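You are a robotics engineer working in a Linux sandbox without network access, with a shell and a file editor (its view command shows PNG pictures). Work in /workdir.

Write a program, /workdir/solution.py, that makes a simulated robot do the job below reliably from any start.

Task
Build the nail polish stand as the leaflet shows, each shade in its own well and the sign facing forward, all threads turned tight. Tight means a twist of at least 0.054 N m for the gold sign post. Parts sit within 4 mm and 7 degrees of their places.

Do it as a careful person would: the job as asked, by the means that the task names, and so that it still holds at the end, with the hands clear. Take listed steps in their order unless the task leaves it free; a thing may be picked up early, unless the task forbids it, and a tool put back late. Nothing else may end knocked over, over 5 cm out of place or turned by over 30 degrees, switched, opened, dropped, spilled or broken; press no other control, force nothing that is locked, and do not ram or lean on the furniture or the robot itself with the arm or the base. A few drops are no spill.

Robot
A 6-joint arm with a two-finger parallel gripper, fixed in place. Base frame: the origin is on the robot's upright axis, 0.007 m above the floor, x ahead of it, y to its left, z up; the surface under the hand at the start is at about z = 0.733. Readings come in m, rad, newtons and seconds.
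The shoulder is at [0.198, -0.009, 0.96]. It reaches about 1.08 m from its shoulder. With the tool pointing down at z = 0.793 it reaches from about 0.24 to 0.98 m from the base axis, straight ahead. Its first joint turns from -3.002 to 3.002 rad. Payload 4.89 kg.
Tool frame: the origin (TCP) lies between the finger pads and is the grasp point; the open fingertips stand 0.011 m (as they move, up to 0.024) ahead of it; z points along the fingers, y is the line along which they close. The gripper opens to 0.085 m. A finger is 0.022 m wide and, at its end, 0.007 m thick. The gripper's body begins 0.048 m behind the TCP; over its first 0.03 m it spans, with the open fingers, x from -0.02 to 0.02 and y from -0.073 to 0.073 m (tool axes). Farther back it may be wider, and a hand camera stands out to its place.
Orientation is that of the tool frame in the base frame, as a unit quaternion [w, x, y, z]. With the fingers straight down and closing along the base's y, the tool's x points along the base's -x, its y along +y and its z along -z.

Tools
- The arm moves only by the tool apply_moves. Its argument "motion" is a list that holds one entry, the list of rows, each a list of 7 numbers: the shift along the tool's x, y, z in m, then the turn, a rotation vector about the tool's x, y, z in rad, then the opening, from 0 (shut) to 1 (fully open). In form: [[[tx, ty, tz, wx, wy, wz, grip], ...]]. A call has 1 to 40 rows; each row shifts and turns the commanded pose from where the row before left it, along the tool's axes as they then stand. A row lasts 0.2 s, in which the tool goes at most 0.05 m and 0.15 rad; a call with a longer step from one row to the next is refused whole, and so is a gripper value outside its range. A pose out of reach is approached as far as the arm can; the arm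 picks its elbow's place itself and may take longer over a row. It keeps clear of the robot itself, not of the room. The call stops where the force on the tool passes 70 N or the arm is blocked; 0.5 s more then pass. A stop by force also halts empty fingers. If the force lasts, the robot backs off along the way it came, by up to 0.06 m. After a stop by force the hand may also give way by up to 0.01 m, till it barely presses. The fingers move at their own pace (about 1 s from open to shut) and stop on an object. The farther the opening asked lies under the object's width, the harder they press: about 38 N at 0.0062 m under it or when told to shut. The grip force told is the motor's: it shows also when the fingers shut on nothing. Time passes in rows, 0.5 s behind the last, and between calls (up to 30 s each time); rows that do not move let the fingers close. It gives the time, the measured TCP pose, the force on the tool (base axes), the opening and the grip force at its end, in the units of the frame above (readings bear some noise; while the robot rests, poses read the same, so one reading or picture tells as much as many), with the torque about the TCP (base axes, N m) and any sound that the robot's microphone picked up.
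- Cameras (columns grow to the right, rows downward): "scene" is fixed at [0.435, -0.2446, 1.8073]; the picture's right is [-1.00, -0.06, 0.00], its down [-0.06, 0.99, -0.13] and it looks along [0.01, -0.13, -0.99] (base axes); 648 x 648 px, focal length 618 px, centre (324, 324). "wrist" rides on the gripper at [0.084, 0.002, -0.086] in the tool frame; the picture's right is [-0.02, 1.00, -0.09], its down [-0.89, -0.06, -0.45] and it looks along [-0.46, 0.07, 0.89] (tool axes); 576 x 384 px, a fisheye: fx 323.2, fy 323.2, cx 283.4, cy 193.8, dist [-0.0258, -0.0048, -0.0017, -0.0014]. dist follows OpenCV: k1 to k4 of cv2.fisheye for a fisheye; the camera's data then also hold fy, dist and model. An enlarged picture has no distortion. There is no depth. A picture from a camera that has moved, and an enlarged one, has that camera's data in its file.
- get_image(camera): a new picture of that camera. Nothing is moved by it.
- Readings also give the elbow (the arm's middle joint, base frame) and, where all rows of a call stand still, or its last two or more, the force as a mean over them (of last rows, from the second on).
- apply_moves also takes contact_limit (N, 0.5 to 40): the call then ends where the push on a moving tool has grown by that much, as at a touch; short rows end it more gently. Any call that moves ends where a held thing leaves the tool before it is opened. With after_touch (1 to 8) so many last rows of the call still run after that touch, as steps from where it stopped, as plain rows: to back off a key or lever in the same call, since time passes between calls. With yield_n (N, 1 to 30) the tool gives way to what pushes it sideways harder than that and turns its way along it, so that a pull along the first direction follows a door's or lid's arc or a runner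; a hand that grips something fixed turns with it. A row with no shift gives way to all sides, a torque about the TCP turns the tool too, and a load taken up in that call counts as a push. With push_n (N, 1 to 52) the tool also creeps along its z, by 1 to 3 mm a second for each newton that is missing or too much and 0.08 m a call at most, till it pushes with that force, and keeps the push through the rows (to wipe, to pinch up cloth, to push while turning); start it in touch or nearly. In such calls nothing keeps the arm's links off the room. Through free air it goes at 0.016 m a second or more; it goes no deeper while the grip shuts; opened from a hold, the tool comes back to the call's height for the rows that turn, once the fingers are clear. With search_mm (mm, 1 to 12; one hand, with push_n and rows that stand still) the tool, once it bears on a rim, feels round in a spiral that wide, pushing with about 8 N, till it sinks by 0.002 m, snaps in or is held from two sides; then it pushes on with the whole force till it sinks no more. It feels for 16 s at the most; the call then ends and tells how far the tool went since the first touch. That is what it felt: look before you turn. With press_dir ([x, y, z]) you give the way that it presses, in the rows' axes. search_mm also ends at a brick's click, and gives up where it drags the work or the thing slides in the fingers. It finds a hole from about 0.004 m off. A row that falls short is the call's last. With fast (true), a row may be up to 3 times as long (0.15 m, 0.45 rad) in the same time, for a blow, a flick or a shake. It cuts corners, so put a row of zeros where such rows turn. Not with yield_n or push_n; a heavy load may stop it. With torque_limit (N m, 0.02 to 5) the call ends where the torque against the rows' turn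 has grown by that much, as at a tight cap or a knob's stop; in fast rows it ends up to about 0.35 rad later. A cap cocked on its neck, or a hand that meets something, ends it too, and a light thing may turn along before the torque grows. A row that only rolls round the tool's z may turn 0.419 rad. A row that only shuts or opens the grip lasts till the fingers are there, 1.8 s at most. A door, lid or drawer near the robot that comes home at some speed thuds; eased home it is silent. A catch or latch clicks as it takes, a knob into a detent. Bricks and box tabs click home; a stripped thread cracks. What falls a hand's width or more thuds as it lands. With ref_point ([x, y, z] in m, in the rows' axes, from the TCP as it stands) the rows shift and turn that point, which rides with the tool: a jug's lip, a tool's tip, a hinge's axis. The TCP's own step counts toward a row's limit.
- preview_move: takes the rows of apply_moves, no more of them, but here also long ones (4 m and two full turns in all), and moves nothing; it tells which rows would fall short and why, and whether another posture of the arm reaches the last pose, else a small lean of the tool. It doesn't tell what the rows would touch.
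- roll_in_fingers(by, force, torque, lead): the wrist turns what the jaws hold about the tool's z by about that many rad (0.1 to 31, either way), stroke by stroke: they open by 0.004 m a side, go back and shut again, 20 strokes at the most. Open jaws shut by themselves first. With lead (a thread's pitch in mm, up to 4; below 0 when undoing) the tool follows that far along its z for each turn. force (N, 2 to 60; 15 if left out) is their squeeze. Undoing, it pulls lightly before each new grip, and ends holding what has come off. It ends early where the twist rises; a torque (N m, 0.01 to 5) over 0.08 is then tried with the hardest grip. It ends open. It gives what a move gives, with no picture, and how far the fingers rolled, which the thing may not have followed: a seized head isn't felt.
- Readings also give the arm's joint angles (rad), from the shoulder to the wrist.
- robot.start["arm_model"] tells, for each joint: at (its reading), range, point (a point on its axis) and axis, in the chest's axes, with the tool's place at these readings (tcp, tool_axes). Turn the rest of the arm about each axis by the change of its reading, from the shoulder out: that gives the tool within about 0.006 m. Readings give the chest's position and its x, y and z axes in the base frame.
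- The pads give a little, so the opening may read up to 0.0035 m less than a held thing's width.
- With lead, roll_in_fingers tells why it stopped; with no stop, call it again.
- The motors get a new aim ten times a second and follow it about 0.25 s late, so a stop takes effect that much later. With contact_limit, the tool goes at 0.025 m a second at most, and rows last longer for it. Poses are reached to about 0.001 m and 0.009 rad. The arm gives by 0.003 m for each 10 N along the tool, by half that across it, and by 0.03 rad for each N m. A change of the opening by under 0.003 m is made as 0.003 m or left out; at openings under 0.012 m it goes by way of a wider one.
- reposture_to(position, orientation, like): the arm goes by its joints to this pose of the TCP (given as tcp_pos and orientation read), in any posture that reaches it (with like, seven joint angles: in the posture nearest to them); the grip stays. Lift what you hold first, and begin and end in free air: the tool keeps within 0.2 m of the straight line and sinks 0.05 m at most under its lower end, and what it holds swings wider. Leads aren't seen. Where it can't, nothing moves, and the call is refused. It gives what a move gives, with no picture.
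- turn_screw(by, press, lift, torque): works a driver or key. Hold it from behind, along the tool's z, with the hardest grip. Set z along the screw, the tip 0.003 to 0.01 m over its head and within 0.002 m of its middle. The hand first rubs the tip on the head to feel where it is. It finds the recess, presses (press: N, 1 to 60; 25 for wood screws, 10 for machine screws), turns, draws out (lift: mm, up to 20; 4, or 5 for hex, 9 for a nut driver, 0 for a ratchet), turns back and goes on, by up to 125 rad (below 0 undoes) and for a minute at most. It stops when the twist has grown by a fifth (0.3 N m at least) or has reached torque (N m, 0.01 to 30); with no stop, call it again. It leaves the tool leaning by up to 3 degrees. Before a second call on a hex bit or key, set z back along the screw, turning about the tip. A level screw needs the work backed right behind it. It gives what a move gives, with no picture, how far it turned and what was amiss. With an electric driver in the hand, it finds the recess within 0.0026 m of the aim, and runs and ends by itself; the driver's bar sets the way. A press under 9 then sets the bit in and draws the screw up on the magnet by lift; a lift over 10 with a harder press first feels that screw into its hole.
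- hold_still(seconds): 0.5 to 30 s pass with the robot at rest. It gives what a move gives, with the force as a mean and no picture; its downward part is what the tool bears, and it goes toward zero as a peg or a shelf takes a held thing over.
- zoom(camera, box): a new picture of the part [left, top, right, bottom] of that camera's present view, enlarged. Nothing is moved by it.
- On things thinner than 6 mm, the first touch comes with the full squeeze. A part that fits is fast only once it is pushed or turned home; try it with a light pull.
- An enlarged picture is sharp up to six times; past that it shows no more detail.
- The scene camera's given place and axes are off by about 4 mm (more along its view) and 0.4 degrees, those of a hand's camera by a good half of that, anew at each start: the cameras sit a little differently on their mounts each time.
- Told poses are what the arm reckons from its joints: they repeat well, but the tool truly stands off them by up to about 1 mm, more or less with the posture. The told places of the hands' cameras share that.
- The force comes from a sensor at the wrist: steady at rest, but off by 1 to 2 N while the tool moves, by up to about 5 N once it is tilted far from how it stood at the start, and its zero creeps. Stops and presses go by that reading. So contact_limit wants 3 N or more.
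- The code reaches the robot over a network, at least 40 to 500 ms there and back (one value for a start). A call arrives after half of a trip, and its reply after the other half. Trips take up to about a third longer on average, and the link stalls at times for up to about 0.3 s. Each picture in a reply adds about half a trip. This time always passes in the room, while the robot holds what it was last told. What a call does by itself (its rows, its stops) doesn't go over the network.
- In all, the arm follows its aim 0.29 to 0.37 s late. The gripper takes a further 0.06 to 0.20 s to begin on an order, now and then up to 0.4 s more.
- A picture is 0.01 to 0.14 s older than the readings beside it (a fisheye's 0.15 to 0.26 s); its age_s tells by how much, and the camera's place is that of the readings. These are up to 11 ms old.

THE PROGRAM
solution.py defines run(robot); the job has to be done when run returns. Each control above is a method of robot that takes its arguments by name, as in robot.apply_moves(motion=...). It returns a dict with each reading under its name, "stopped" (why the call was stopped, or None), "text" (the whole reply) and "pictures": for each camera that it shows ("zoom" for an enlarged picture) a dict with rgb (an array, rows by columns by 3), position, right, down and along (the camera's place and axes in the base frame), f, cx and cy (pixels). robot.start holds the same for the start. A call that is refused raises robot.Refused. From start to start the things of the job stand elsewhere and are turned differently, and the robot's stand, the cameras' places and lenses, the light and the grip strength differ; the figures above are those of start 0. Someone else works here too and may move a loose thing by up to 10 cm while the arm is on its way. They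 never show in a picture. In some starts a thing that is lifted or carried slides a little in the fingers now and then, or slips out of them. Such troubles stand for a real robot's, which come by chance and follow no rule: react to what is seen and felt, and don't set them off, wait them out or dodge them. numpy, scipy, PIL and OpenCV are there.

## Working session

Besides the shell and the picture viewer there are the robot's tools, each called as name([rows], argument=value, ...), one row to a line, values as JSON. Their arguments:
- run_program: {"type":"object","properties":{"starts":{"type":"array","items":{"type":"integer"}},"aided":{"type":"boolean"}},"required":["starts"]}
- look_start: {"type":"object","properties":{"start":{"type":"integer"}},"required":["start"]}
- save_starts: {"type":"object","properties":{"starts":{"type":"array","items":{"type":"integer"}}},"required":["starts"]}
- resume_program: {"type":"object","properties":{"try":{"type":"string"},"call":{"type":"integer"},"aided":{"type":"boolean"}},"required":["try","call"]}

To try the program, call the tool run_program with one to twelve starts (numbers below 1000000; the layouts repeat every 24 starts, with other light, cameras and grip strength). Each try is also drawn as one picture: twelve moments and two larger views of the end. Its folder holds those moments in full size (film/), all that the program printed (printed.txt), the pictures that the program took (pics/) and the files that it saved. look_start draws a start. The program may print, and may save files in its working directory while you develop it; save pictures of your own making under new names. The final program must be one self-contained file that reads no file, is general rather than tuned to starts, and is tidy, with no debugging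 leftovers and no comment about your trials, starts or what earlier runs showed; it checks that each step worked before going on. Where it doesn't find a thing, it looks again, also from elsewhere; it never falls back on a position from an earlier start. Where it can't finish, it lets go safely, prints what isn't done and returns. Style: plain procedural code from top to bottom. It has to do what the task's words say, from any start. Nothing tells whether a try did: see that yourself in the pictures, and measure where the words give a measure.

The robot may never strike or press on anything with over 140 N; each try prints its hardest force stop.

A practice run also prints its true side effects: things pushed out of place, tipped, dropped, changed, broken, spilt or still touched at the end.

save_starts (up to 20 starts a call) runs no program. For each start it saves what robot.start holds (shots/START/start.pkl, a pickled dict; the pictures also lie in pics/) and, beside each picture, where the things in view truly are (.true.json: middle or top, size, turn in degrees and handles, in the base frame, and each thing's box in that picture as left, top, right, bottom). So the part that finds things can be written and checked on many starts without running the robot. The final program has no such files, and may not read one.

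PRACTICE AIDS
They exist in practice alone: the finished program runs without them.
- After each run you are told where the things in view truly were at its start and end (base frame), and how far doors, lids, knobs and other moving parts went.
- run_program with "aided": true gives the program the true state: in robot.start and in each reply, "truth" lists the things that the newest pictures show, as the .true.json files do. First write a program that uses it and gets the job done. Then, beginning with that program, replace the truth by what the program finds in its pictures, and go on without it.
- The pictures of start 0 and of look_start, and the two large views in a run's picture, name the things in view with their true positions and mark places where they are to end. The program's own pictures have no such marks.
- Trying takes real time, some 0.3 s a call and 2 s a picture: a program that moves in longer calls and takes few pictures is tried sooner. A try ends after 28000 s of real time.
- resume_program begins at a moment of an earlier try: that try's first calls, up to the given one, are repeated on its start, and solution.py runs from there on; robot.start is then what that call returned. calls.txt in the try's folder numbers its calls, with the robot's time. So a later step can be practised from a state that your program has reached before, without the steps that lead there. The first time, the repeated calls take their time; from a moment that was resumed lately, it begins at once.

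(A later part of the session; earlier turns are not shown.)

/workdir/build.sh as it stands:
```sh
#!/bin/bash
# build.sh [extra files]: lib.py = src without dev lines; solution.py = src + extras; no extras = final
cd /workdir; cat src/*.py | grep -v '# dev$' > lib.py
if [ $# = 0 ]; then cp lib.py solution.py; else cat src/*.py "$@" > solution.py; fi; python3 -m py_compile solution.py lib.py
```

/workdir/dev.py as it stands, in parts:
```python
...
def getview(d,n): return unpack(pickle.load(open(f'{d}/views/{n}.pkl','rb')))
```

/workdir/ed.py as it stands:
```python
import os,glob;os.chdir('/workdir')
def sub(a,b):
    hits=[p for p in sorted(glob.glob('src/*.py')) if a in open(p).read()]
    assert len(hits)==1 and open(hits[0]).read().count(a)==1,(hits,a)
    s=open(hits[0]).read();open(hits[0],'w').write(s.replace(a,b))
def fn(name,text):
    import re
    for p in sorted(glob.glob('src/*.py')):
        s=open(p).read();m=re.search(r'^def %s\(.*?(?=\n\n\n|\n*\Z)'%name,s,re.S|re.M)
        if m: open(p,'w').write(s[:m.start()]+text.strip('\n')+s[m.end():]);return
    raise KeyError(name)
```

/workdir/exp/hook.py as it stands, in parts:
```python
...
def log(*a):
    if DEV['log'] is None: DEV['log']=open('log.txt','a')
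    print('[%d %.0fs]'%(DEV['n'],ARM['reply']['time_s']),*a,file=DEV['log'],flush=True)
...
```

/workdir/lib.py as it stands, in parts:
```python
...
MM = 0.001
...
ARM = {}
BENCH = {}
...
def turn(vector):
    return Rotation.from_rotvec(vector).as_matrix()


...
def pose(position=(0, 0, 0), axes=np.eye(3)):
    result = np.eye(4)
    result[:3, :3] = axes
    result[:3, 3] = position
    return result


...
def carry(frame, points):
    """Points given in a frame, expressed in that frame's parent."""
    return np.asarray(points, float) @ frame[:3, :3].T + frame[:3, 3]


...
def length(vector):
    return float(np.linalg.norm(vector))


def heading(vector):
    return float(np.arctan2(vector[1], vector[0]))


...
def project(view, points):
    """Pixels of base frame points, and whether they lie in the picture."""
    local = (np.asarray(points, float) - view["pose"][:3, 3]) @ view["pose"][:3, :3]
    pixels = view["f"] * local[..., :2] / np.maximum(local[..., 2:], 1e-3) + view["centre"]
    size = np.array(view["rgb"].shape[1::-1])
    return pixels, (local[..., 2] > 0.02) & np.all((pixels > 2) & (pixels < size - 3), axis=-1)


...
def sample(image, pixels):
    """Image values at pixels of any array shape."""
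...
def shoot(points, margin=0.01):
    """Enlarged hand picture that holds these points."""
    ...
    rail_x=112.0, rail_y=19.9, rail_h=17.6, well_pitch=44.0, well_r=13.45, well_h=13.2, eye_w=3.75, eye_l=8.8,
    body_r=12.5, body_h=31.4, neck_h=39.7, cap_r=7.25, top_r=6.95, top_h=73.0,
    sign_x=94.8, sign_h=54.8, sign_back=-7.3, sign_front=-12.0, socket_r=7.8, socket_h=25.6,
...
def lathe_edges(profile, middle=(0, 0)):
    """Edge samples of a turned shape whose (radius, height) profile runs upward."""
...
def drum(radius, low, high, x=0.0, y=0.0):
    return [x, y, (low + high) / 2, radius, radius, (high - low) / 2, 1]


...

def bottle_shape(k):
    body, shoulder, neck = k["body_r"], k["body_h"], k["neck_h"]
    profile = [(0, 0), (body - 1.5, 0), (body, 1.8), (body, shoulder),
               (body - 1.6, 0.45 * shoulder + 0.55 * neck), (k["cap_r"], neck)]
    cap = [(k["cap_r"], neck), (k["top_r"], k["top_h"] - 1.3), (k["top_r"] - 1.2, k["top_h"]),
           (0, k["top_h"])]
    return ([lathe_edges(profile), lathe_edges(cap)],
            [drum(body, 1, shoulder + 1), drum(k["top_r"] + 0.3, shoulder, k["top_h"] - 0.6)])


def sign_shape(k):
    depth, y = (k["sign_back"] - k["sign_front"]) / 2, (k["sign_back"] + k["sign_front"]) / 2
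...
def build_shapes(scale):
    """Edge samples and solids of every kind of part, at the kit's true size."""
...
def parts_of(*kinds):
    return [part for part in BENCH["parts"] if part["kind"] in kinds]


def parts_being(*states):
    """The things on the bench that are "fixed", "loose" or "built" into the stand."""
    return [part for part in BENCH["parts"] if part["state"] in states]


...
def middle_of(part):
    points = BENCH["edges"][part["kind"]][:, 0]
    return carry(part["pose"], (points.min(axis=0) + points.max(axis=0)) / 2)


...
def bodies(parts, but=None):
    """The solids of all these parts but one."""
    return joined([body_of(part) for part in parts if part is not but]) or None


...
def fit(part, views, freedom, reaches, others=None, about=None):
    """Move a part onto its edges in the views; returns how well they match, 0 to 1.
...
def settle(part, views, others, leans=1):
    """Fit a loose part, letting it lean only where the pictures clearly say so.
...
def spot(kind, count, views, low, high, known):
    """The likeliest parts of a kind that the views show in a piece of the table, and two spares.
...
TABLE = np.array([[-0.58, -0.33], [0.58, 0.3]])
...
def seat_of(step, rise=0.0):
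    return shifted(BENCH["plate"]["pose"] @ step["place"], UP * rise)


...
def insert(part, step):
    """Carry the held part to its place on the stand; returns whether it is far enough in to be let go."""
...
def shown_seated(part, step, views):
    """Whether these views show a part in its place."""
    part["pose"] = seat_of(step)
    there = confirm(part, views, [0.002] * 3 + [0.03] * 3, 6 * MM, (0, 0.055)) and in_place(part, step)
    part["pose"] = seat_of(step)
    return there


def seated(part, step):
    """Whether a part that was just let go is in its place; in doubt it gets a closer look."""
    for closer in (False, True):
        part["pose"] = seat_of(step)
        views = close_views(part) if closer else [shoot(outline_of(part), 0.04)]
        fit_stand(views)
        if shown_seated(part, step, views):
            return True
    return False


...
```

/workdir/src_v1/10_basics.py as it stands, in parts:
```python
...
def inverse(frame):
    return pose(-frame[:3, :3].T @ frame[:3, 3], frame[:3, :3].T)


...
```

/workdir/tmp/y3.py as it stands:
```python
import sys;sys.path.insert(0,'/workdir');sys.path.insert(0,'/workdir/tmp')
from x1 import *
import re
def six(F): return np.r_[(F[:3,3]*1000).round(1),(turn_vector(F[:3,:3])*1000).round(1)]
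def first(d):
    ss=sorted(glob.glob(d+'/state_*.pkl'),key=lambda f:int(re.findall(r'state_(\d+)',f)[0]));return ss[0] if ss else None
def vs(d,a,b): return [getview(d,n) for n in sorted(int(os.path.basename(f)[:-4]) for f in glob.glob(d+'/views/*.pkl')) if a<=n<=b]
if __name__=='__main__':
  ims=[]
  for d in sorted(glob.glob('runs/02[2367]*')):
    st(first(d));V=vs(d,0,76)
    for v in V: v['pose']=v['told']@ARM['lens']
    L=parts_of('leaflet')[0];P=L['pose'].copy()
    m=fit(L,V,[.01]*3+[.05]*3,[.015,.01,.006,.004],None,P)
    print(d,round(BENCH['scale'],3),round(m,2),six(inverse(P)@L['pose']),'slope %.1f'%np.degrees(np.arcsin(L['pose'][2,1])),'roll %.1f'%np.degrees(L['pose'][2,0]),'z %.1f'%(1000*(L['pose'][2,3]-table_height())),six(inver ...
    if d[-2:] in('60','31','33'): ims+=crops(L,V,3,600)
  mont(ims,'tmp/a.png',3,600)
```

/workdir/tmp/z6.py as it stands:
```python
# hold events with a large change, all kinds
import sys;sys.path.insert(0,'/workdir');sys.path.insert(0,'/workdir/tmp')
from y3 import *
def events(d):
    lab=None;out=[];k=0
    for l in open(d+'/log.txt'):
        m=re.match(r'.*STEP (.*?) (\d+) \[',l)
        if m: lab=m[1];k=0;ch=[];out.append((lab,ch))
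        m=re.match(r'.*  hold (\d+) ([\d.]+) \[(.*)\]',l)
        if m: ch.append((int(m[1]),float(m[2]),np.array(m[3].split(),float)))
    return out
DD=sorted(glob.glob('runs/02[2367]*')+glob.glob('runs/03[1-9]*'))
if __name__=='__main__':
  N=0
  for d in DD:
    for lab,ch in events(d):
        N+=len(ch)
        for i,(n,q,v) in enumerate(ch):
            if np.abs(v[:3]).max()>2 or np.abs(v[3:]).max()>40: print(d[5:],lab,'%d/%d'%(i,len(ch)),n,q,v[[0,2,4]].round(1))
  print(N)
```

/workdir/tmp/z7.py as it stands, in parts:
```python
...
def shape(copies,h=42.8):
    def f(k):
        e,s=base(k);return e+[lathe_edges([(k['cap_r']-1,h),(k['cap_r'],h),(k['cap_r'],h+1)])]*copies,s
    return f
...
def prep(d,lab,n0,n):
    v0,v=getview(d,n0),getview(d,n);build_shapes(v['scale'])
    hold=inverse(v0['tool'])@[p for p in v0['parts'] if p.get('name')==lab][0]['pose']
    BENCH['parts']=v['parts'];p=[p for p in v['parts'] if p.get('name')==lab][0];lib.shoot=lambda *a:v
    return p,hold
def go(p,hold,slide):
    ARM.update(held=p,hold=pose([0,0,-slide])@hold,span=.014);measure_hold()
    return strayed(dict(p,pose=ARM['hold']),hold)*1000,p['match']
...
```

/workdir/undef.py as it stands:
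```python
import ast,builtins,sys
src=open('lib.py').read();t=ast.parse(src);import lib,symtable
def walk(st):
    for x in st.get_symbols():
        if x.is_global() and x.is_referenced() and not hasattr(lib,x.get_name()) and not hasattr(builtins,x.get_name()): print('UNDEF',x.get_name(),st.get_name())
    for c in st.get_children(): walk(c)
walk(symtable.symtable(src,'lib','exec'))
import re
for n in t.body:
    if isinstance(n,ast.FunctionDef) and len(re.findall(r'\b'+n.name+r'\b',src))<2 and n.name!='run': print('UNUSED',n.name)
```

View /workdir/tmp/a.png

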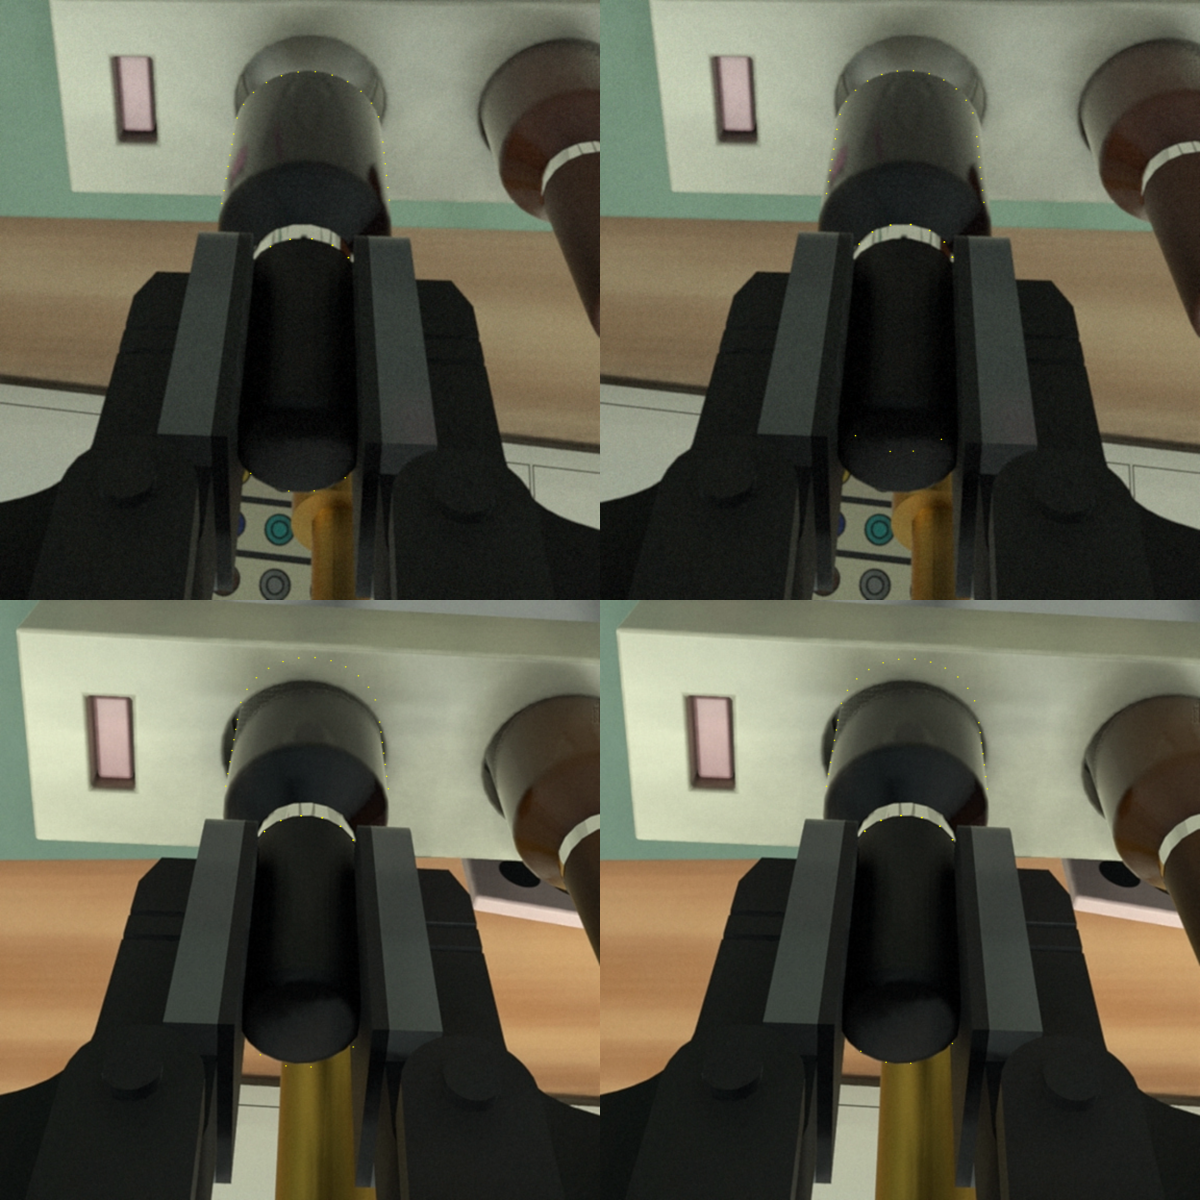

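```bash
cd /workdir && export OMP_NUM_THREADS=1 OPENBLAS_NUM_THREADS=1 && cat > tmp/z9.py <<'E'
import sys;sys.path.insert(0,'/workdir/tmp')
from z7 import *
# where do the interior edges lie? mean gradient along rings of varying height
rings=dict(shoulder=(12.5,np.arange(27,36,.25)),neck=(7.25,np.arange(36,46,.25)),top=(6.95,np.arange(68,77,.25)))
lib.bottle_shape=shape(2)
G={k:[] for k in rings}
for d,lab,n0,n,i in cases:
    if i==3: continue
    p,hold=prep(d,lab,n0,n);v=lib.shoot();F=v['tool']@hold;a=heading(carry(inverse(F),v['pose'][:3,3]));s=BENCH['scale']*MM
    for k,(r,hs) in rings.items():
        A,H=np.meshgrid(a+np.linspace(-.7,.7,30),hs);im=sample(v['rgb'],project(v,carry(F,s*np.dstack([r*np.cos(A),r*np.sin(A),H])))[0]).mean(1)
        g=np.linalg.norm(np.gradient(im,axis=0),axis=1);G[k].append(g/g.max())
for k,(r,hs) in rings.items(): print(k,' '.join('%.1f:%.2f'%x for x in zip(hs[::2],np.mean(G[k],0)[::2])))
def rim(r,h): return lathe_edges([(r,h-1),(r,h),(r-1,h)])
def sh(c,s,t):
    def f(k):
        e,so=shape(c)(k);return e+[rim(k['body_r'],SH)]*s+[lathe_edges([(k['top_r'],k['top_h']-2.3),(k["top_r"], k["top_h"] - 1.3), (k["top_r"] - 1.2, k["top_h"]),(0, k["top_h"])])]*t,so
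    return f
SH=rings['shoulder'][1][np.mean(G['shoulder'],0).argmax()];print(SH)
for c in ((1,1,0),(2,1,1),(2,1,2),(2,0,2)):
    lib.bottle_shape=sh(*c);R=[]
    for d,lab,n0,n,i in cases:
        p,hold=prep(d,lab,n0,n);a=go(p,hold,0);b=go(p,hold,.005);R.append([i,*a,*b])
        if a[0]>3: print('  ',d[5:],lab,n,i,np.round(a,2))
    R=np.array(R)
    for i in(1,2,3):
        r=R[R[:,0]==i];print(c,'stage',i,len(r),'false>1.5',(r[:,1]>1.5).sum(),'>3',(r[:,1]>3).sum(),'med %.2f match %.2f'%(np.median(r[:,1]),np.median(r[:,2])),'missed slide',(r[:,3]>2).sum(),flush=True)
E
timeout 575 python3 tmp/z9.py
```

```text
shoulder 27.0:0.21 27.5:0.15 28.0:0.17 28.5:0.16 29.0:0.16 29.5:0.16 30.0:0.24 30.5:0.35 31.0:0.56 31.5:0.68 32.0:0.62 32.5:0.51 33.0:0.33 33.5:0.24 34.0:0.22 34.5:0.26 35.0:0.34 35.5:0.36
neck 36.0:0.03 36.5:0.04 37.0:0.04 37.5:0.05 38.0:0.07 38.5:0.14 39.0:0.26 39.5:0.50 40.0:0.32 40.5:0.14 41.0:0.06 41.5:0.10 42.0:0.21 42.5:0.48 43.0:0.52 43.5:0.21 44.0:0.06 44.5:0.05 45.0:0.04 45.5:0.04
top 68.0:0.10 68.5:0.05 69.0:0.06 69.5:0.05 70.0:0.05 70.5:0.08 71.0:0.09 71.5:0.22 72.0:0.35 72.5:0.34 73.0:0.45 73.5:0.56 74.0:0.53 74.5:0.47 75.0:0.38 75.5:0.31 76.0:0.24 76.5:0.22
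31.5
   022_start1 white bottle 261 3 [8.38 0.7 ]
   023_start39 white bottle 256 3 [7.85 0.7 ]
   026_start27 black bottle 313 3 [3.49 0.8 ]
   031_start53 white bottle 254 3 [8.27 0.71]
(1, 1, 0) stage 1 21 false>1.5 1 >3 0 med 0.38 match 0.83 missed slide 2
(1, 1, 0) stage 2 16 false>1.5 0 >3 0 med 0.33 match 0.84 missed slide 1
(1, 1, 0) stage 3 39 false>1.5 5 >3 4 med 0.34 match 0.78 missed slide 7
   026_start27 black bottle 313 3 [3.96 0.84]
(2, 1, 1) stage 1 21 false>1.5 1 >3 0 med 0.33 match 0.85 missed slide 1
(2, 1, 1) stage 2 16 false>1.5 0 >3 0 med 0.34 match 0.86 missed slide 0
(2, 1, 1) stage 3 39 false>1.5 2 >3 1 med 0.37 match 0.83 missed slide 3
   026_start27 black bottle 313 3 [3.9  0.85]
(2, 1, 2) stage 1 21 false>1.5 2 >3 0 med 0.31 match 0.86 missed slide 1
(2, 1, 2) stage 2 16 false>1.5 0 >3 0 med 0.32 match 0.87 missed slide 0
(2, 1, 2) stage 3 39 false>1.5 2 >3 1 med 0.35 match 0.84 missed slide 3
   026_start27 black bottle 313 3 [3.88 0.82]
(2, 0, 2) stage 1 21 false>1.5 2 >3 0 med 0.32 match 0.87 missed slide 1
(2, 0, 2) stage 2 16 false>1.5 0 >3 0 med 0.37 match 0.86 missed slide 0
(2, 0, 2) stage 3 39 false>1.5 2 >3 1 med 0.46 match 0.83 missed slide 6
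```

```bash
cd /workdir && export OMP_NUM_THREADS=1 OPENBLAS_NUM_THREADS=1 && cp lib.py tmp/lib_old.py && cat > tmp/q3.py <<'E'
from ed import *
fn('bottle_shape','''def bottle_shape(k):
    """The cap's edges count twice, since they show more surely than those of the glass."""
    body, shoulder, neck = k["body_r"], k["body_h"], k["neck_h"]
    glass = [(0, 0), (body - 1.5, 0), (body, 1.8), (body, shoulder),
             (body - 1.6, 0.45 * shoulder + 0.55 * neck), (k["cap_r"], neck)]
    crease = [(body, shoulder - 1), (body, shoulder), (body - 1, shoulder)]
    cap = [(0, k["cap_h"]), (k["cap_r"], k["cap_h"]), (k["top_r"], k["top_h"] - 1.3),
           (k["top_r"] - 1.2, k["top_h"]), (0, k["top_h"])]
    return ([lathe_edges(profile) for profile in (glass, crease, cap, cap)],
            [drum(body, 1, shoulder + 1), drum(k["top_r"] + 0.3, shoulder, k["top_h"] - 0.6)])
''')
sub('neck_h=39.7, cap_r=7.25,','neck_h=39.7, cap_r=7.25, cap_h=42.8,')
E
PYTHONPATH=. python3 tmp/q3.py && ./build.sh exp/hook.py && python3 tmp/z7.py 0; cat > tmp/z10.py <<'E'
# bottle detection on the survey views, old and new shape
import sys;sys.path.insert(0,'/workdir/tmp')
from z6 import *
import lib_old
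new=lib.bottle_shape
for d in DD[int(sys.argv[1]):int(sys.argv[2])]:
    st(first(d));V=vs(d,0,76);parts=BENCH['parts'];T=[middle_of(p) for p in parts_of('bottle')]
    for v in V: v['pose']=v['told']@ARM['lens']
    known=[p for p in parts if p['kind'] not in('bottle','sign')];out=[]
    for f in (lib_old.bottle_shape,new):
        lib.bottle_shape=f;build_shapes(BENCH['scale']);BENCH['parts']=known;t=time.time()
        ch=spot('bottle',12,V,*TABLE,known)
        for p in ch: settle(p,V,bodies(known),5)
        e=[min(length(middle_of(p)-c) for c in T) for p in ch];m=np.array([p['match'] for p in ch]);ok=np.array(e)<.004
        out.append('%d min %.2f med %.2f false %.2f err %.1f %.0fs'%(ok.sum(),m[ok].min(),np.median(m[ok]),max([0,*m[~ok]]),1000*np.array(e)[ok].max(),time.time()-t))
    print(d[5:],' | '.join(out),flush=True)
E
timeout 450 python3 tmp/z10.py 6 18
```

```text
76
   026_start27 black bottle 313 3 [4.02 0.84]
0 stage 1 21 false>1.5 2 >3 0 med 0.34 match 0.85 missed slide 1
0 stage 2 16 false>1.5 0 >3 0 med 0.33 match 0.86 missed slide 0
0 stage 3 39 false>1.5 2 >3 1 med 0.35 match 0.82 missed slide 3
026_start27 12 min 0.69 med 0.82 false 0.37 err 1.9 8s | 12 min 0.66 med 0.84 false 0.41 err 0.8 9s
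026_start36 12 min 0.67 med 0.81 false 0.00 err 1.2 8s | 12 min 0.71 med 0.81 false 0.40 err 0.8 9s
026_start46 12 min 0.74 med 0.78 false 0.32 err 1.2 8s | 12 min 0.76 med 0.80 false 0.00 err 1.0 9s
026_start47 12 min 0.70 med 0.83 false 0.34 err 0.9 7s | 12 min 0.72 med 0.83 false 0.37 err 0.8 8s
027_start30 12 min 0.68 med 0.77 false 0.48 err 1.3 9s | 12 min 0.66 med 0.80 false 0.43 err 0.9 9s
027_start31 12 min 0.68 med 0.82 false 0.00 err 0.9 7s | 12 min 0.66 med 0.83 false 0.41 err 0.8 8s
027_start60 12 min 0.67 med 0.85 false 0.00 err 1.0 7s | 12 min 0.69 med 0.83 false 0.38 err 0.9 8s
027_start64 12 min 0.66 med 0.83 false 0.33 err 0.6 8s | 12 min 0.69 med 0.82 false 0.40 err 1.0 10s
031_start26 12 min 0.68 med 0.83 false 0.45 err 1.9 8s | 12 min 0.68 med 0.82 false 0.30 err 0.5 9s
031_start34 12 min 0.70 med 0.77 false 0.00 err 1.0 10s | 12 min 0.71 med 0.78 false 0.41 err 1.5 12s
031_start53 12 min 0.71 med 0.78 false 0.00 err 1.0 10s | 12 min 0.74 med 0.79 false 0.00 err 1.2 10s
031_start60 12 min 0.70 med 0.84 false 0.00 err 1.2 7s | 12 min 0.70 med 0.84 false 0.34 err 0.9 8s
```

```bash
cd /workdir && export OMP_NUM_THREADS=1 OPENBLAS_NUM_THREADS=1 && cat > tmp/z11.py <<'E'
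# seated checks: closing views and empty wells, old and new shape
import sys;sys.path.insert(0,'/workdir/tmp')
from z6 import *
import lib_old
new=lib.bottle_shape
def m(step,V):
    return max(fit(dict(kind='bottle',pose=seat_of(step)@pose(axes=turn([l,0,0]))),V,[.002]*3+[.03]*3,(.006,.003,.002),bodies([p for p in BENCH['parts'] if p.get('name')!=step['name']]),pose(middle_of(dict(kind='bottle',pose=seat_of(step))))) for l in(0,.055))
for f in (lib_old.bottle_shape,new):
  lib.bottle_shape=f;A=[];B=[];C=[]
  for d in DD[-8:]:
    L=open(d+'/log.txt').read();g=re.findall(r'glance sign (\d+)',L)
    if 'STEP sign' not in L: continue
    steps=st(first(d));V=vs(d,int(g[-1]),9999);BENCH['parts']=V[-1]['parts'];BENCH['plate']=parts_of('plate')[0]
    A+=[m(s,V) for s in steps[7:19]]
    for i in range(7,19):
        n=int(re.findall(r'glance %s (\d+).*\n.*SAVE step'%steps[i]['name'],L)[0]);v=getview(d,n);BENCH['parts']=v['parts'];BENCH['plate']=parts_of('plate')[0]
        B.append(m(steps[i],[v]))
        if i<18: C.append(m(steps[i+1],[v]))
  print('closing',np.sort(A)[:5].round(2),np.median(A).round(2),'single',np.sort(B)[:5].round(2),'empty',np.sort(C)[-8:].round(2),len(C))
E
python3 tmp/z11.py
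```

```text
closing [0.51 0.76 0.79 0.8  0.8 ] 0.85 single [0.75 0.75 0.79 0.8  0.81] empty [0.57 0.57 0.57 0.58 0.58 0.58 0.61 0.61] 77
closing [0.54 0.75 0.78 0.79 0.79] 0.86 single [0.76 0.77 0.81 0.82 0.83] empty [0.63 0.63 0.64 0.64 0.65 0.66 0.67 0.68] 77
```

```bash
cd /workdir && export OMP_NUM_THREADS=1 OPENBLAS_NUM_THREADS=1 && cat > tmp/z12.py <<'E'
import sys;sys.path.insert(0,'/workdir/tmp')
from z6 import *
C=[];S=collections.defaultdict(list);K=collections.defaultdict(list)
for d in DD:
    L=open(d+'/log.txt').read();steps=st(first(d))
    for a,b in re.findall(r'glance (?:\w+ )?(\w+) \d+ ([\d.]+) .*\n.*SAVE step',L): S[a].append(float(b))
    for a,b in re.findall(r'glance (?:\w+ )?(\w+) \d+ ([\d.]+) ',L[L.rfind('SAVE step'):] if 'STEP sign' in L else ''): K[a].append(float(b))
    for n in map(int,re.findall(r'\[(\d+) \d+s\] FIND AGAIN',L)):
        V=vs(d,n+1,n+11)
        if not V: continue
        BENCH['parts']=V[-1]['parts'];BENCH['plate']=parts_of('plate')[0]
        if len([p for p in parts_of('rail') if p['state']=='built'])<3: continue
        for s in steps[7:19]:
            if not [p for p in parts_being('built') if p['name']==s['name']]:
                p=dict(kind='bottle',name='x',match=0);ok=shown_seated(p,s,V);q=dict(kind='bottle',pose=seat_of(s))
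                C.append((round(fit(q,V,[.002]*3+[.03]*3,(.006,.003,.002),bodies(BENCH['parts']),pose(middle_of(q))),2),bool(ok)))
print(sorted(C)[-8:],len(C))
for k in S: print(k,'single',np.sort(S[k])[:6],'closing',np.sort(K[k])[:6])
E
python3 tmp/z12.py
```

```text
[(0.36, False), (0.37, False), (0.37, False), (0.37, False), (0.38, False), (0.38, False), (0.39, False), (0.41, False)] 14
post single [0.91 0.91 0.91 0.92 0.92 0.92] closing []
side single [0.83 0.87 0.89 0.89 0.89 0.9 ] closing [0.64 0.67 0.68 0.69 0.7  0.71]
rail single [0.95 0.95 0.96 0.96 0.96 0.96] closing [0.87 0.87 0.88 0.88 0.89 0.89]
bottle single [0.75 0.75 0.76 0.76 0.79 0.79] closing [0.51 0.76 0.77 0.78 0.79 0.79]
sign single [0.62 0.73 0.86 0.89 0.89 0.89] closing [0.89 0.89 0.89 0.89 0.9  0.9 ]
```

```bash
cd /workdir && export OMP_NUM_THREADS=1 OPENBLAS_NUM_THREADS=1 && cat > tmp/q4.py <<'E'
from ed import *
sub('''        if shown_seated(part, step, views):
            return True''','''        if shown_seated(part, step, views) and (closer or part["match"] > 0.72):
            return True''')
E
PYTHONPATH=. python3 tmp/q4.py && ./build.sh exp/hook.py && python3 undef.py; M=1 python3 mock.py 30 0 0 | tr '\n' ' '
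```

```text
0 The stand is built. sim time 847.396764324159 calls 254 
```

run_program(starts=[35,37,38,42,43,44,45])

```text
start 35: the program ran to its end; ended at 1247 s after 511 calls; force stops 0; side effects: none; picture: runs/032_start35/film.png
truly, at the start (base frame, m): pink stepped side middle [0.285, -0.569, 0.811], turned -91.0 degrees; pink stepped side middle [0.292, -0.606, 0.811], turned -96.0 degrees; cream bottle rail middle [0.243, -0.369, 0.769], turned 3.0 degrees; cream bottle rail middle [0.258, -0.438, 0.769], turned -6.0 degrees; cream bottle rail middle [0.265, -0.511, 0.769], turned 1.0 degrees; red nail polish middle [0.563, -0.361, 0.796], turned 139.0 degrees; orange nail polish middle [0.472, -0.376, 0.796], turned -19.0 degrees; yellow nail polish middle [0.745, -0.382, 0.796], turned -50.0 degrees; pink nail polish middle [0.567, -0.415, 0.796], turned -106.0 degrees; green nail polish middle [0.661, -0.424, 0.796], turned -129.0 degrees; teal nail polish middle [0.848, -0.489, 0.796], turned -78.0 degrees; blue nail polish middle [0.877, -0.436, 0.796], turned -42.0 degrees; purple nail polish middle [0.865, -0.527, 0.796], turned -125.0 degrees; white nail polish middle [0.653, -0.356, 0.796], turned -100.0 degrees; grey nail polish middle [0.515, -0.394, 0.796], turned 75.0 degrees; brown nail polish middle [0.813, -0.354, 0.796], turned 116.0 degrees
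truly, at the end (base frame, m): pink stepped side middle [0.602, -0.52, 0.815], turned 178.0 degrees; pink stepped side middle [0.411, -0.513, 0.815], turned 178.0 degrees; cream bottle rail middle [0.504, -0.561, 0.859], turned -2.0 degrees; cream bottle rail middle [0.506, -0.516, 0.827], turned -2.0 degrees; cream bottle rail middle [0.508, -0.472, 0.796], turned -2.0 degrees; red nail polish middle [0.572, -0.475, 0.827], turned 140.0 degrees; orange nail polish middle [0.53, -0.473, 0.827], turned -26.0 degrees; yellow nail polish middle [0.487, -0.471, 0.827], turned -52.0 degrees; pink nail polish middle [0.443, -0.47, 0.827], turned -108.0 degrees; green nail polish middle [0.57, -0.518, 0.858], turned -131.0 degrees; teal nail polish middle [0.528, -0.517, 0.858], turned -126.0 degrees; blue nail polish middle [0.485, -0.515, 0.858], turned -94.0 degrees; purple nail polish middle [0.442, -0.514, 0.858], turned -178.0 degrees; white nail polish middle [0.569, -0.563, 0.889], turned -103.0 degrees; grey nail polish middle [0.526, -0.561, 0.889], turned 80.0 degrees; brown nail polish middle [0.482, -0.56, 0.889], turned 122.0 degrees
The stand is built.

start 37: the program ran to its end; ended at 710 s after 201 calls; force stops 0; side effects: none; picture: runs/032_start37/film.png
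truly, at the start (base frame, m): pink stepped side middle [0.135, -0.569, 0.805], turned -95.0 degrees; pink stepped side middle [0.13, -0.622, 0.805], turned -95.0 degrees; cream bottle rail middle [0.117, -0.376, 0.765], turned -4.0 degrees; cream bottle rail middle [0.097, -0.452, 0.765], turned -3.0 degrees; cream bottle rail middle [0.095, -0.502, 0.765], turned -3.0 degrees; red nail polish middle [0.681, -0.398, 0.79], turned 143.0 degrees; orange nail polish middle [0.576, -0.494, 0.79], turned -170.0 degrees; yellow nail polish middle [0.245, -0.38, 0.79], turned 108.0 degrees; pink nail polish middle [0.319, -0.366, 0.79], turned 72.0 degrees; green nail polish middle [0.52, -0.429, 0.79], turned -71.0 degrees; teal nail polish middle [0.592, -0.414, 0.79], turned 161.0 degrees; blue nail polish middle [0.733, -0.469, 0.778], turned 100.0 degrees; purple nail polish middle [0.464, -0.395, 0.79], turned 4.0 degrees; white nail polish middle [0.433, -0.353, 0.778], turned -46.0 degrees; grey nail polish middle [0.698, -0.653, 0.79], turned -31.0 degrees; brown nail polish middle [0.694, -0.572, 0.79], turned 172.0 degrees
truly, at the end (base frame, m): pink stepped side middle [0.261, -0.521, 0.808], turned 171.0 degrees; pink stepped side middle [0.441, -0.547, 0.808], turned 172.0 degrees; cream bottle rail middle [0.357, -0.492, 0.791], turned -8.0 degrees; cream bottle rail middle [0.097, -0.452, 0.765], turned -3.0 degrees; cream bottle rail middle [0.095, -0.502, 0.765], turned -3.0 degrees; red nail polish middle [0.681, -0.398, 0.79], turned 143.0 degrees; orange nail polish middle [0.576, -0.494, 0.79], turned -170.0 degrees; yellow nail polish middle [0.245, -0.38, 0.79], turned 108.0 degrees; pink nail polish middle [0.319, -0.366, 0.79], turned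 72.0 degrees; green nail polish middle [0.52, -0.429, 0.79], turned -71.0 degrees; teal nail polish middle [0.592, -0.414, 0.79], turned 161.0 degrees; blue nail polish middle [0.733, -0.469, 0.778], turned 100.0 degrees; purple nail polish middle [0.464, -0.395, 0.79], turned 4.0 degrees; white nail polish middle [0.433, -0.353, 0.778], turned -46.0 degrees; grey nail polish middle [0.698, -0.653, 0.79], turned -31.0 degrees; brown nail polish middle [0.694, -0.572, 0.79], turned 172.0 degrees
Stopped: the rail lies where the hand cannot take it. Not done: middle rail, back rail, white bottle, grey bottle, brown bottle, black bottle, green bottle, teal bottle, blue bottle, purple bottle, red bottle, orange bottle, yellow bottle, pink bottle, sign, the closing check.

start 38: the program ran to its end; ended at 1228 s after 500 calls; force stops 0; side effects: none; picture: runs/032_start38/film.png
truly, at the start (base frame, m): pink stepped side middle [0.286, -0.512, 0.81], turned -90.0 degrees; pink stepped side middle [0.286, -0.568, 0.81], turned -90.0 degrees; cream bottle rail middle [0.245, -0.316, 0.768], turned 4.0 degrees; cream bottle rail middle [0.251, -0.379, 0.768], turned -2.0 degrees; cream bottle rail middle [0.229, -0.446, 0.768], turned 2.0 degrees; red nail polish middle [0.535, -0.297, 0.795], turned 24.0 degrees; orange nail polish middle [0.725, -0.324, 0.795], turned 48.0 degrees; yellow nail polish middle [0.722, -0.369, 0.795], turned -168.0 degrees; pink nail polish middle [0.793, -0.332, 0.795], turned -33.0 degrees; green nail polish middle [0.88, -0.294, 0.795], turned 89.0 degrees; teal nail polish middle [0.495, -0.336, 0.795], turned 110.0 degrees; blue nail polish middle [0.565, -0.323, 0.795], turned -147.0 degrees; purple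 nail polish middle [0.455, -0.338, 0.795], turned -59.0 degrees; white nail polish middle [0.852, -0.381, 0.795], turned -41.0 degrees; grey nail polish middle [0.71, -0.467, 0.795], turned 42.0 degrees; brown nail polish middle [0.656, -0.298, 0.795], turned 74.0 degrees
truly, at the end (base frame, m): pink stepped side middle [0.616, -0.466, 0.814], turned 170.0 degrees; pink stepped side middle [0.427, -0.432, 0.814], turned 170.0 degrees; cream bottle rail middle [0.514, -0.494, 0.858], turned -10.0 degrees; cream bottle rail middle [0.521, -0.45, 0.827], turned -10.0 degrees; cream bottle rail middle [0.529, -0.405, 0.796], turned -10.0 degrees; red nail polish middle [0.592, -0.416, 0.827], turned 35.0 degrees; orange nail polish middle [0.551, -0.409, 0.827], turned 41.0 degrees; yellow nail polish middle [0.508, -0.401, 0.827], turned -172.0 degrees; pink nail polish middle [0.466, -0.394, 0.827], turned -30.0 degrees; green nail polish middle [0.585, -0.461, 0.858], turned 82.0 degrees; teal nail polish middle [0.543, -0.454, 0.858], turned 35.0 degrees; blue nail polish middle [0.5, -0.445, 0.858], turned -178.0 degrees; purple nail polish middle [0.458, -0.438, 0.858], turned -66.0 degrees; white nail polish middle [0.577, -0.505, 0.889], turned -39.0 degrees; grey nail polish middle [0.534, -0.497, 0.889], turned 43.0 degrees; brown nail polish middle [0.492, -0.49, 0.889], turned 81.0 degrees
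The stand is built.

start 42: the program ran to its end; ended at 1235 s after 511 calls; force stops 0; side effects: none; picture: runs/032_start42/film.png
truly, at the start (base frame, m): pink stepped side middle [0.086, -0.631, 0.809], turned -97.0 degrees; pink stepped side middle [0.069, -0.702, 0.809], turned -96.0 degrees; cream bottle rail middle [0.054, -0.457, 0.768], turned -17.0 degrees; cream bottle rail middle [0.043, -0.526, 0.768], turned -7.0 degrees; cream bottle rail middle [0.031, -0.584, 0.768], turned -2.0 degrees; red nail polish middle [0.665, -0.541, 0.794], turned -176.0 degrees; orange nail polish middle [0.6, -0.655, 0.794], turned -150.0 degrees; yellow nail polish middle [0.57, -0.563, 0.794], turned -50.0 degrees; pink nail polish middle [0.525, -0.597, 0.794], turned 4.0 degrees; green nail polish middle [0.34, -0.463, 0.794], turned -103.0 degrees; teal nail polish middle [0.217, -0.435, 0.794], turned 42.0 degrees; blue nail polish middle [0.393, -0.485, 0.794], turned 77.0 degrees; purple nail polish middle [0.584, -0.454, 0.782], turned 172.0 degrees; white nail polish middle [0.655, -0.489, 0.794], turned 13.0 degrees; grey nail polish middle [0.66, -0.663, 0.794], turned -101.0 degrees; brown nail polish middle [0.275, -0.496, 0.794], turned 79.0 degrees
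truly, at the end (base frame, m): pink stepped side middle [0.204, -0.602, 0.813], turned 172.0 degrees; pink stepped side middle [0.39, -0.629, 0.813], turned 172.0 degrees; cream bottle rail middle [0.303, -0.572, 0.795], turned -8.0 degrees; cream bottle rail middle [0.291, -0.66, 0.856], turned -8.0 degrees; cream bottle rail middle [0.297, -0.616, 0.825], turned -8.0 degrees; red nail polish middle [0.366, -0.581, 0.825], turned -178.0 degrees; orange nail polish middle [0.324, -0.574, 0.825], turned -148.0 degrees; yellow nail polish middle [0.283, -0.569, 0.825], turned -55.0 degrees; pink nail polish middle [0.241, -0.563, 0.825], turned 5.0 degrees; green nail polish middle [0.359, -0.626, 0.856], turned -110.0 degrees; teal nail polish middle [0.318, -0.62, 0.856], turned 41.0 degrees; blue nail polish middle [0.276, -0.613, 0.856], turned 77.0 degrees; purple nail polish middle [0.234, -0.607, 0.856], turned 167.0 degrees; white nail polish middle [0.353, -0.67, 0.886], turned 10.0 degrees; grey nail polish middle [0.311, -0.663, 0.886], turned -102.0 degrees; brown nail polish middle [0.269, -0.656, 0.886], turned 72.0 degrees
The stand is built.

start 43: the program ran to its end; ended at 1304 s after 502 calls; force stops 0; side effects: none; picture: runs/032_start43/film.png
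truly, at the start (base frame, m): pink stepped side middle [0.156, -0.641, 0.795], turned -91.0 degrees; pink stepped side middle [0.153, -0.675, 0.795], turned -85.0 degrees; cream bottle rail middle [0.103, -0.433, 0.754], turned -6.0 degrees; cream bottle rail middle [0.122, -0.51, 0.754], turned -2.0 degrees; cream bottle rail middle [0.111, -0.585, 0.754], turned -4.0 degrees; red nail polish middle [0.715, -0.503, 0.78], turned 134.0 degrees; orange nail polish middle [0.728, -0.563, 0.78], turned 72.0 degrees; yellow nail polish middle [0.662, -0.427, 0.78], turned 180.0 degrees; pink nail polish middle [0.448, -0.424, 0.78], turned 63.0 degrees; green nail polish middle [0.629, -0.466, 0.78], turned 65.0 degrees; teal nail polish middle [0.577, -0.514, 0.78], turned 45.0 degrees; blue nail polish middle [0.589, -0.552, 0.78], turned 100.0 degrees; purple nail polish middle [0.588, -0.451, 0.78], turned -145.0 degrees; white nail polish middle [0.672, -0.597, 0.78], turned 124.0 degrees; grey nail polish middle [0.591, -0.601, 0.78], turned -81.0 degrees; brown nail polish middle [0.297, -0.42, 0.78], turned -35.0 degrees
truly, at the end (base frame, m): pink stepped side middle [0.279, -0.588, 0.799], turned 178.0 degrees; pink stepped side middle [0.467, -0.594, 0.799], turned 178.0 degrees; cream bottle rail middle [0.372, -0.635, 0.842], turned -2.0 degrees; cream bottle rail middle [0.375, -0.547, 0.781], turned -2.0 degrees; cream bottle rail middle [0.374, -0.591, 0.811], turned -2.0 degrees; red nail polish middle [0.439, -0.549, 0.811], turned 133.0 degrees; orange nail polish middle [0.396, -0.547, 0.811], turned 74.0 degrees; yellow nail polish middle [0.353, -0.546, 0.811], turned 178.0 degrees; pink nail polish middle [0.312, -0.545, 0.811], turned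 64.0 degrees; green nail polish middle [0.436, -0.593, 0.842], turned 38.0 degrees; teal nail polish middle [0.394, -0.592, 0.842], turned 40.0 degrees; blue nail polish middle [0.352, -0.591, 0.842], turned 102.0 degrees; purple nail polish middle [0.31, -0.589, 0.842], turned -160.0 degrees; white nail polish middle [0.436, -0.637, 0.872], turned 116.0 degrees; grey nail polish middle [0.393, -0.635, 0.872], turned -71.0 degrees; brown nail polish middle [0.351, -0.634, 0.872], turned -41.0 degrees
The stand is built.

start 44: the program ran to its end; ended at 1221 s after 504 calls; force stops 0; side effects: none; picture: runs/032_start44/film.png
truly, at the start (base frame, m): pink stepped side middle [0.156, -0.524, 0.8], turned -87.0 degrees; pink stepped side middle [0.159, -0.58, 0.8], turned -87.0 degrees; cream bottle rail middle [0.099, -0.324, 0.759], turned -178.0 degrees; cream bottle rail middle [0.113, -0.394, 0.759], turned 1.0 degrees; cream bottle rail middle [0.107, -0.468, 0.759], turned 9.0 degrees; red nail polish middle [0.293, -0.347, 0.785], turned -125.0 degrees; orange nail polish middle [0.686, -0.424, 0.785], turned 95.0 degrees; yellow nail polish middle [0.641, -0.336, 0.785], turned 107.0 degrees; pink nail polish middle [0.418, -0.344, 0.785], turned 130.0 degrees; green nail polish middle [0.744, -0.503, 0.785], turned -105.0 degrees; teal nail polish middle [0.354, -0.32, 0.785], turned -48.0 degrees; blue nail polish middle [0.288, -0.31, 0.785], turned 52.0 degrees; purple nail polish middle [0.585, -0.504, 0.785], turned -112.0 degrees; white nail polish middle [0.575, -0.321, 0.785], turned -18.0 degrees; grey nail polish middle [0.583, -0.279, 0.785], turned 131.0 degrees; brown nail polish middle [0.711, -0.351, 0.785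], turned 143.0 degrees
truly, at the end (base frame, m): pink stepped side middle [0.276, -0.459, 0.804], turned -178.0 degrees; pink stepped side middle [0.466, -0.454, 0.804], turned -178.0 degrees; cream bottle rail middle [0.372, -0.502, 0.848], turned -178.0 degrees; cream bottle rail middle [0.371, -0.457, 0.817], turned 2.0 degrees; cream bottle rail middle [0.37, -0.412, 0.786], turned 2.0 degrees; red nail polish middle [0.434, -0.411, 0.816], turned -128.0 degrees; orange nail polish middle [0.391, -0.411, 0.816], turned 85.0 degrees; yellow nail polish middle [0.348, -0.413, 0.816], turned 107.0 degrees; pink nail polish middle [0.306, -0.414, 0.816], turned 131.0 degrees; green nail polish middle [0.435, -0.455, 0.847], turned -104.0 degrees; teal nail polish middle [0.392, -0.457, 0.847], turned -47.0 degrees; blue nail polish middle [0.349, -0.457, 0.847], turned 47.0 degrees; purple nail polish middle [0.307, -0.459, 0.847], turned -163.0 degrees; white nail polish middle [0.436, -0.5, 0.879], turned -21.0 degrees; grey nail polish middle [0.393, -0.501, 0.879], turned 130.0 degrees; brown nail polish middle [0.35, -0.502, 0.879], turned 139.0 degrees
The stand is built.

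start 45: the program ran to its end; ended at 1419 s after 561 calls; force stops 0; side effects: none; picture: runs/032_start45/film.png
truly, at the start (base frame, m): pink stepped side middle [0.299, -0.537, 0.807], turned -87.0 degrees; pink stepped side middle [0.285, -0.613, 0.807], turned -85.0 degrees; cream bottle rail middle [0.245, -0.324, 0.765], turned -169.0 degrees; cream bottle rail middle [0.257, -0.405, 0.765], turned 1.0 degrees; cream bottle rail middle [0.24, -0.469, 0.765], turned 1.0 degrees; red nail polish middle [0.836, -0.492, 0.792], turned 175.0 degrees; orange nail polish middle [0.619, -0.335, 0.792], turned 128.0 degrees; yellow nail polish middle [0.764, -0.374, 0.792], turned -150.0 degrees; pink nail polish middle [0.672, -0.292, 0.792], turned 67.0 degrees; green nail polish middle [0.541, -0.339, 0.792], turned 8.0 degrees; teal nail polish middle [0.425, -0.313, 0.792], turned 125.0 degrees; blue nail polish middle [0.792, -0.511, 0.792], turned 65.0 degrees; purple nail polish middle [0.74, -0.312, 0.792], turned 1.0 degrees; white nail polish middle [0.567, -0.302, 0.792], turned 54.0 degrees; grey nail polish middle [0.713, -0.391, 0.792], turned 25.0 degrees; brown nail polish middle [0.791, -0.343, 0.792], turned 156.0 degrees
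truly, at the end (base frame, m): pink stepped side middle [0.425, -0.473, 0.811], turned -178.0 degrees; pink stepped side middle [0.619, -0.467, 0.811], turned -178.0 degrees; cream bottle rail middle [0.521, -0.424, 0.792], turned -179.0 degrees; cream bottle rail middle [0.523, -0.47, 0.824], turned 2.0 degrees; cream bottle rail middle [0.524, -0.516, 0.856], turned 1.0 degrees; red nail polish middle [0.585, -0.422, 0.824], turned 130.0 degrees; orange nail polish middle [0.542, -0.423, 0.824], turned 132.0 degrees; yellow nail polish middle [0.499, -0.424, 0.824], turned -131.0 degrees; pink nail polish middle [0.456, -0.426, 0.824], turned 73.0 degrees; green nail polish middle [0.587, -0.468, 0.855], turned 5.0 degrees; teal nail polish middle [0.544, -0.469, 0.855], turned 120.0 degrees; blue nail polish middle [0.5, -0.47, 0.855], turned 64.0 degrees; purple nail polish middle [0.457, -0.471, 0.855], turned -6.0 degrees; white nail polish middle [0.589, -0.514, 0.887], turned 50.0 degrees; grey nail polish middle [0.545, -0.515, 0.887], turned 23.0 degrees; brown nail polish middle [0.502, -0.516, 0.887], turned 150.0 degrees
The stand is built.
```

```bash
cd /workdir && python3 sm.py 35 37 38 42 43 44 45 | grep -v "^   rail 3\|glance sign.* 0.[89]" | cut -c1-170
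```

```text
===== /workdir/runs/032_start35
[125 398s] REGRASP [ 1.24 -0.21 146.65 -2495. 1908.2 -0.7 ] <right post
[285 818s] glance grey bottle 285 0.9 [-0.78 1.03 0.64 25.8 0.4 -0.2 ] <grey bottle
[510 1242s] glance side 502 0.77 [-0.26 1.72 -0.83 14.8 2.7 4.4 ] <sign
R17.9 R7.62 0.33 0.01 R18.5 R6.66 0.31 0.01 | glance 0.74/0.90; hold 0.73/0.86; stand 0.80/0.90; gap post 4.90/5.00; gap side -0.50/-0.30; gap rail -0.25/0.00; gap bottle
===== /workdir/runs/032_start37
[105 378s] stand 105 0.89 [-0.81 -1.87 0.01 -0. -0. -8. ] <left post
[121 413s] REGRASP [ -20.3 -0.11 141.59 -2414.2 1853.3 -180.6 ] <right post
[140 564s] stand 140 0.9 [ -2.32 3.07 0.02 0. -0. -46.1 ] <right post
[200 701s] Traceback (most recent call last): <front rail
  File "solution.py", line 2020, in run
    build(steps)
    ~~~~~^^^^^^^
  File "solution.py", line 1988, in build
    step["part"] = build_in(step)
                   ~~~~~~~~^^^^^^
  File "solution.py", line 1943, in build_in
    raise RuntimeError(f"the {step['name']} lies where the hand cannot take it")
RuntimeError: the rail lies where the hand cannot take it
R17.9 R3.97 0.21 0.09 R18.3 R3.97 0.21 0.08 | glance 0.83/0.92; hold 0.87/0.93; stand 0.86/0.90; gap post 4.00/4.10; gap side 0.05/0.17; gap rail -0.10/-0.10 [200 701s] S
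===== /workdir/runs/032_start38
[106 359s] stand 106 0.88 [ -11.68 -7.88 0.01 -0. 0. -153. ] <left post
[137 526s] stand 137 0.9 [ -1.29 0.41 -0.04 -0. 0. -21.6 ] <right post
[313 871s] glance black bottle 313 0.92 [ 0.23 1.4 0.56 33.3 -0.3 0.7 ] <black bottle
[342 931s] hold 342 0.85 [ 0.4 0.06 1.71 1.1 -0. 0. ] 0.0135 <teal bottle
[475 1173s] hold 475 0.91 [-0.26 0.07 13.79 5.4 0. -2.5 ] 0.005 <sign
R17.9 R6.31 0.35 0.00 R17.9 R6.30 0.25 0.00 | glance 0.70/0.91; hold 0.77/0.86; stand 0.79/0.91; gap post 4.20/4.35; gap side -0.20/-0.15; gap rail -0.30/-0.10; gap bottl
===== /workdir/runs/032_start42
[93 222s] REGRASP [ 21.81 0.28 144.86 2138.4 -2145. -158.3 ] <left post
[128 397s] REGRASP [ -20.68 -0.06 145. 3131.2 4.8 237.5 ] <right post
[147 544s] stand 147 0.93 [ -0.96 0.94 -0.01 -0. -0. -27.2 ] <right post
R18.3 R8.48 0.20 0.01 R18.5 R8.48 0.26 0.01 | glance 0.70/0.91; hold 0.76/0.86; stand 0.76/0.91; gap post 4.80/4.85; gap side -0.10/0.03; gap rail 0.15/0.25; gap bottle -
===== /workdir/runs/032_start43
[105 372s] stand 105 0.83 [-0.54 1.64 -0.03 -0. 0. -9.2 ] <left post
[141 552s] hold 141 0.89 [-0.48 0.05 2.32 -0.8 -0. 1.5 ] 0.0056 <left side
[472 1231s] STEP sign 0 [-231.3 162.8 -19.8] fit cost 1.10 total 1.23 spare 0.028 [-0.09 -0.09 0.99] 
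R17.9 R3.54 0.27 0.00 R18.1 R3.54 0.27 0.01 | glance 0.76/0.90; hold 0.75/0.86; stand 0.79/0.90; gap post 3.50/3.75; gap side 0.05/0.60; gap rail -0.15/0.30; gap bottle -
===== /workdir/runs/032_start44
[152 544s] agrip_width: 0.0061|the tool went since the first touch: [0.0003, -0.0001, -0.0013] <left side
[255 756s] glance white bottle 255 0.79 [ 0.2 0.51 1.41 26.5 -5.4 -0.6 ] <white bottle
R17.9 R6.80 0.09 0.01 R17.9 R6.70 0.22 0.03 | glance 0.68/0.89; hold 0.72/0.85; stand 0.79/0.91; gap post 3.70/3.95; gap side 0.30/0.35; gap rail -0.20/-0.05; gap bottle 
===== /workdir/runs/032_start45
[107 369s] stand 107 0.84 [-1.84 -0.57 -0.01 -0. 0. -8.6 ] <left post
[204 691s] astopped in row 7: the held thing left the tool <middle rail
[204 693s] FLY stopped in row 7: the held thing left the tool [259.94 73.58 26.86 4.6 0.1 9.3 ] [ 0.2597 -0.4058 0.8748] <middle rail
[206 699s] FIND AGAIN rail [260.1 -83. 77.3] <middle rail
[216 726s] STEP middle rail 1 [262.9 -80.4 -15.9] fit cost 0.05 total 0.60 spare 0.009 [0. 0. 1.] 
[224 744s] astopped in row 18: the held thing left the tool <middle rail
[224 749s] FLY stopped in row 18: the held thing left the tool [ 3.6 1.34 0.55 -0.4 5.9 -1.6 ] [ 0.5186 -0.4689 0.9016] <middle rail
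[226 755s] FIND AGAIN rail [ 3.7 -11.6 103.7] <middle rail
   rail 1 [0.95]
[236 782s] found rail 0.95 [ 46.9 -46.1 29.8] [ 0.4739 -0.4359 0.8102] [0. 0. 1.] <middle rail
[236 782s] STEP middle rail 2 [ 46.9 -46.1 29.8] fit cost 0.01 total 0.19 spare 0.016 [0. 0. 1.] 
[479 1239s] stopped in row 14: the held thing left the tool <yellow bottle
[479 1242s] FLY stopped in row 14: the held thing left the tool [ 87.05 107.86 -2.17 -10.7 -0.2 -17.7 ] [ 0.6046 -0.3351 0.9158] <yellow bottle
[481 1248s] FIND AGAIN yellow bottle [ -86.9 -142.7 76.2] <yellow bottle
   bottle 1 [0.88, 0.45, 0.36]
[491 1272s] found bottle 0.88 [-146.1 -147.7 -15.3] [ 0.6644 -0.3282 0.7923] [-0. -0. 1.] <yellow bottle
[491 1272s] named yellow bottle [217.0781 176.3281 51.1787] [213. 174.7422 46.4648] <yellow bottle
[491 1272s] STEP yellow bottle 1 [-146.1 -147.7 -15.7] fit cost 0.02 total 0.08 spare 0.016 [-0. -0. 1.] 
R18.1 R9.89 0.11 0.01 R18.1 R9.79 0.19 0.16 | glance 0.74/0.90; hold 0.75/0.86; stand 0.80/0.89; gap post 4.90/5.00; gap side -0.35/-0.22; gap rail -0.50/-0.50; gap bottl
```

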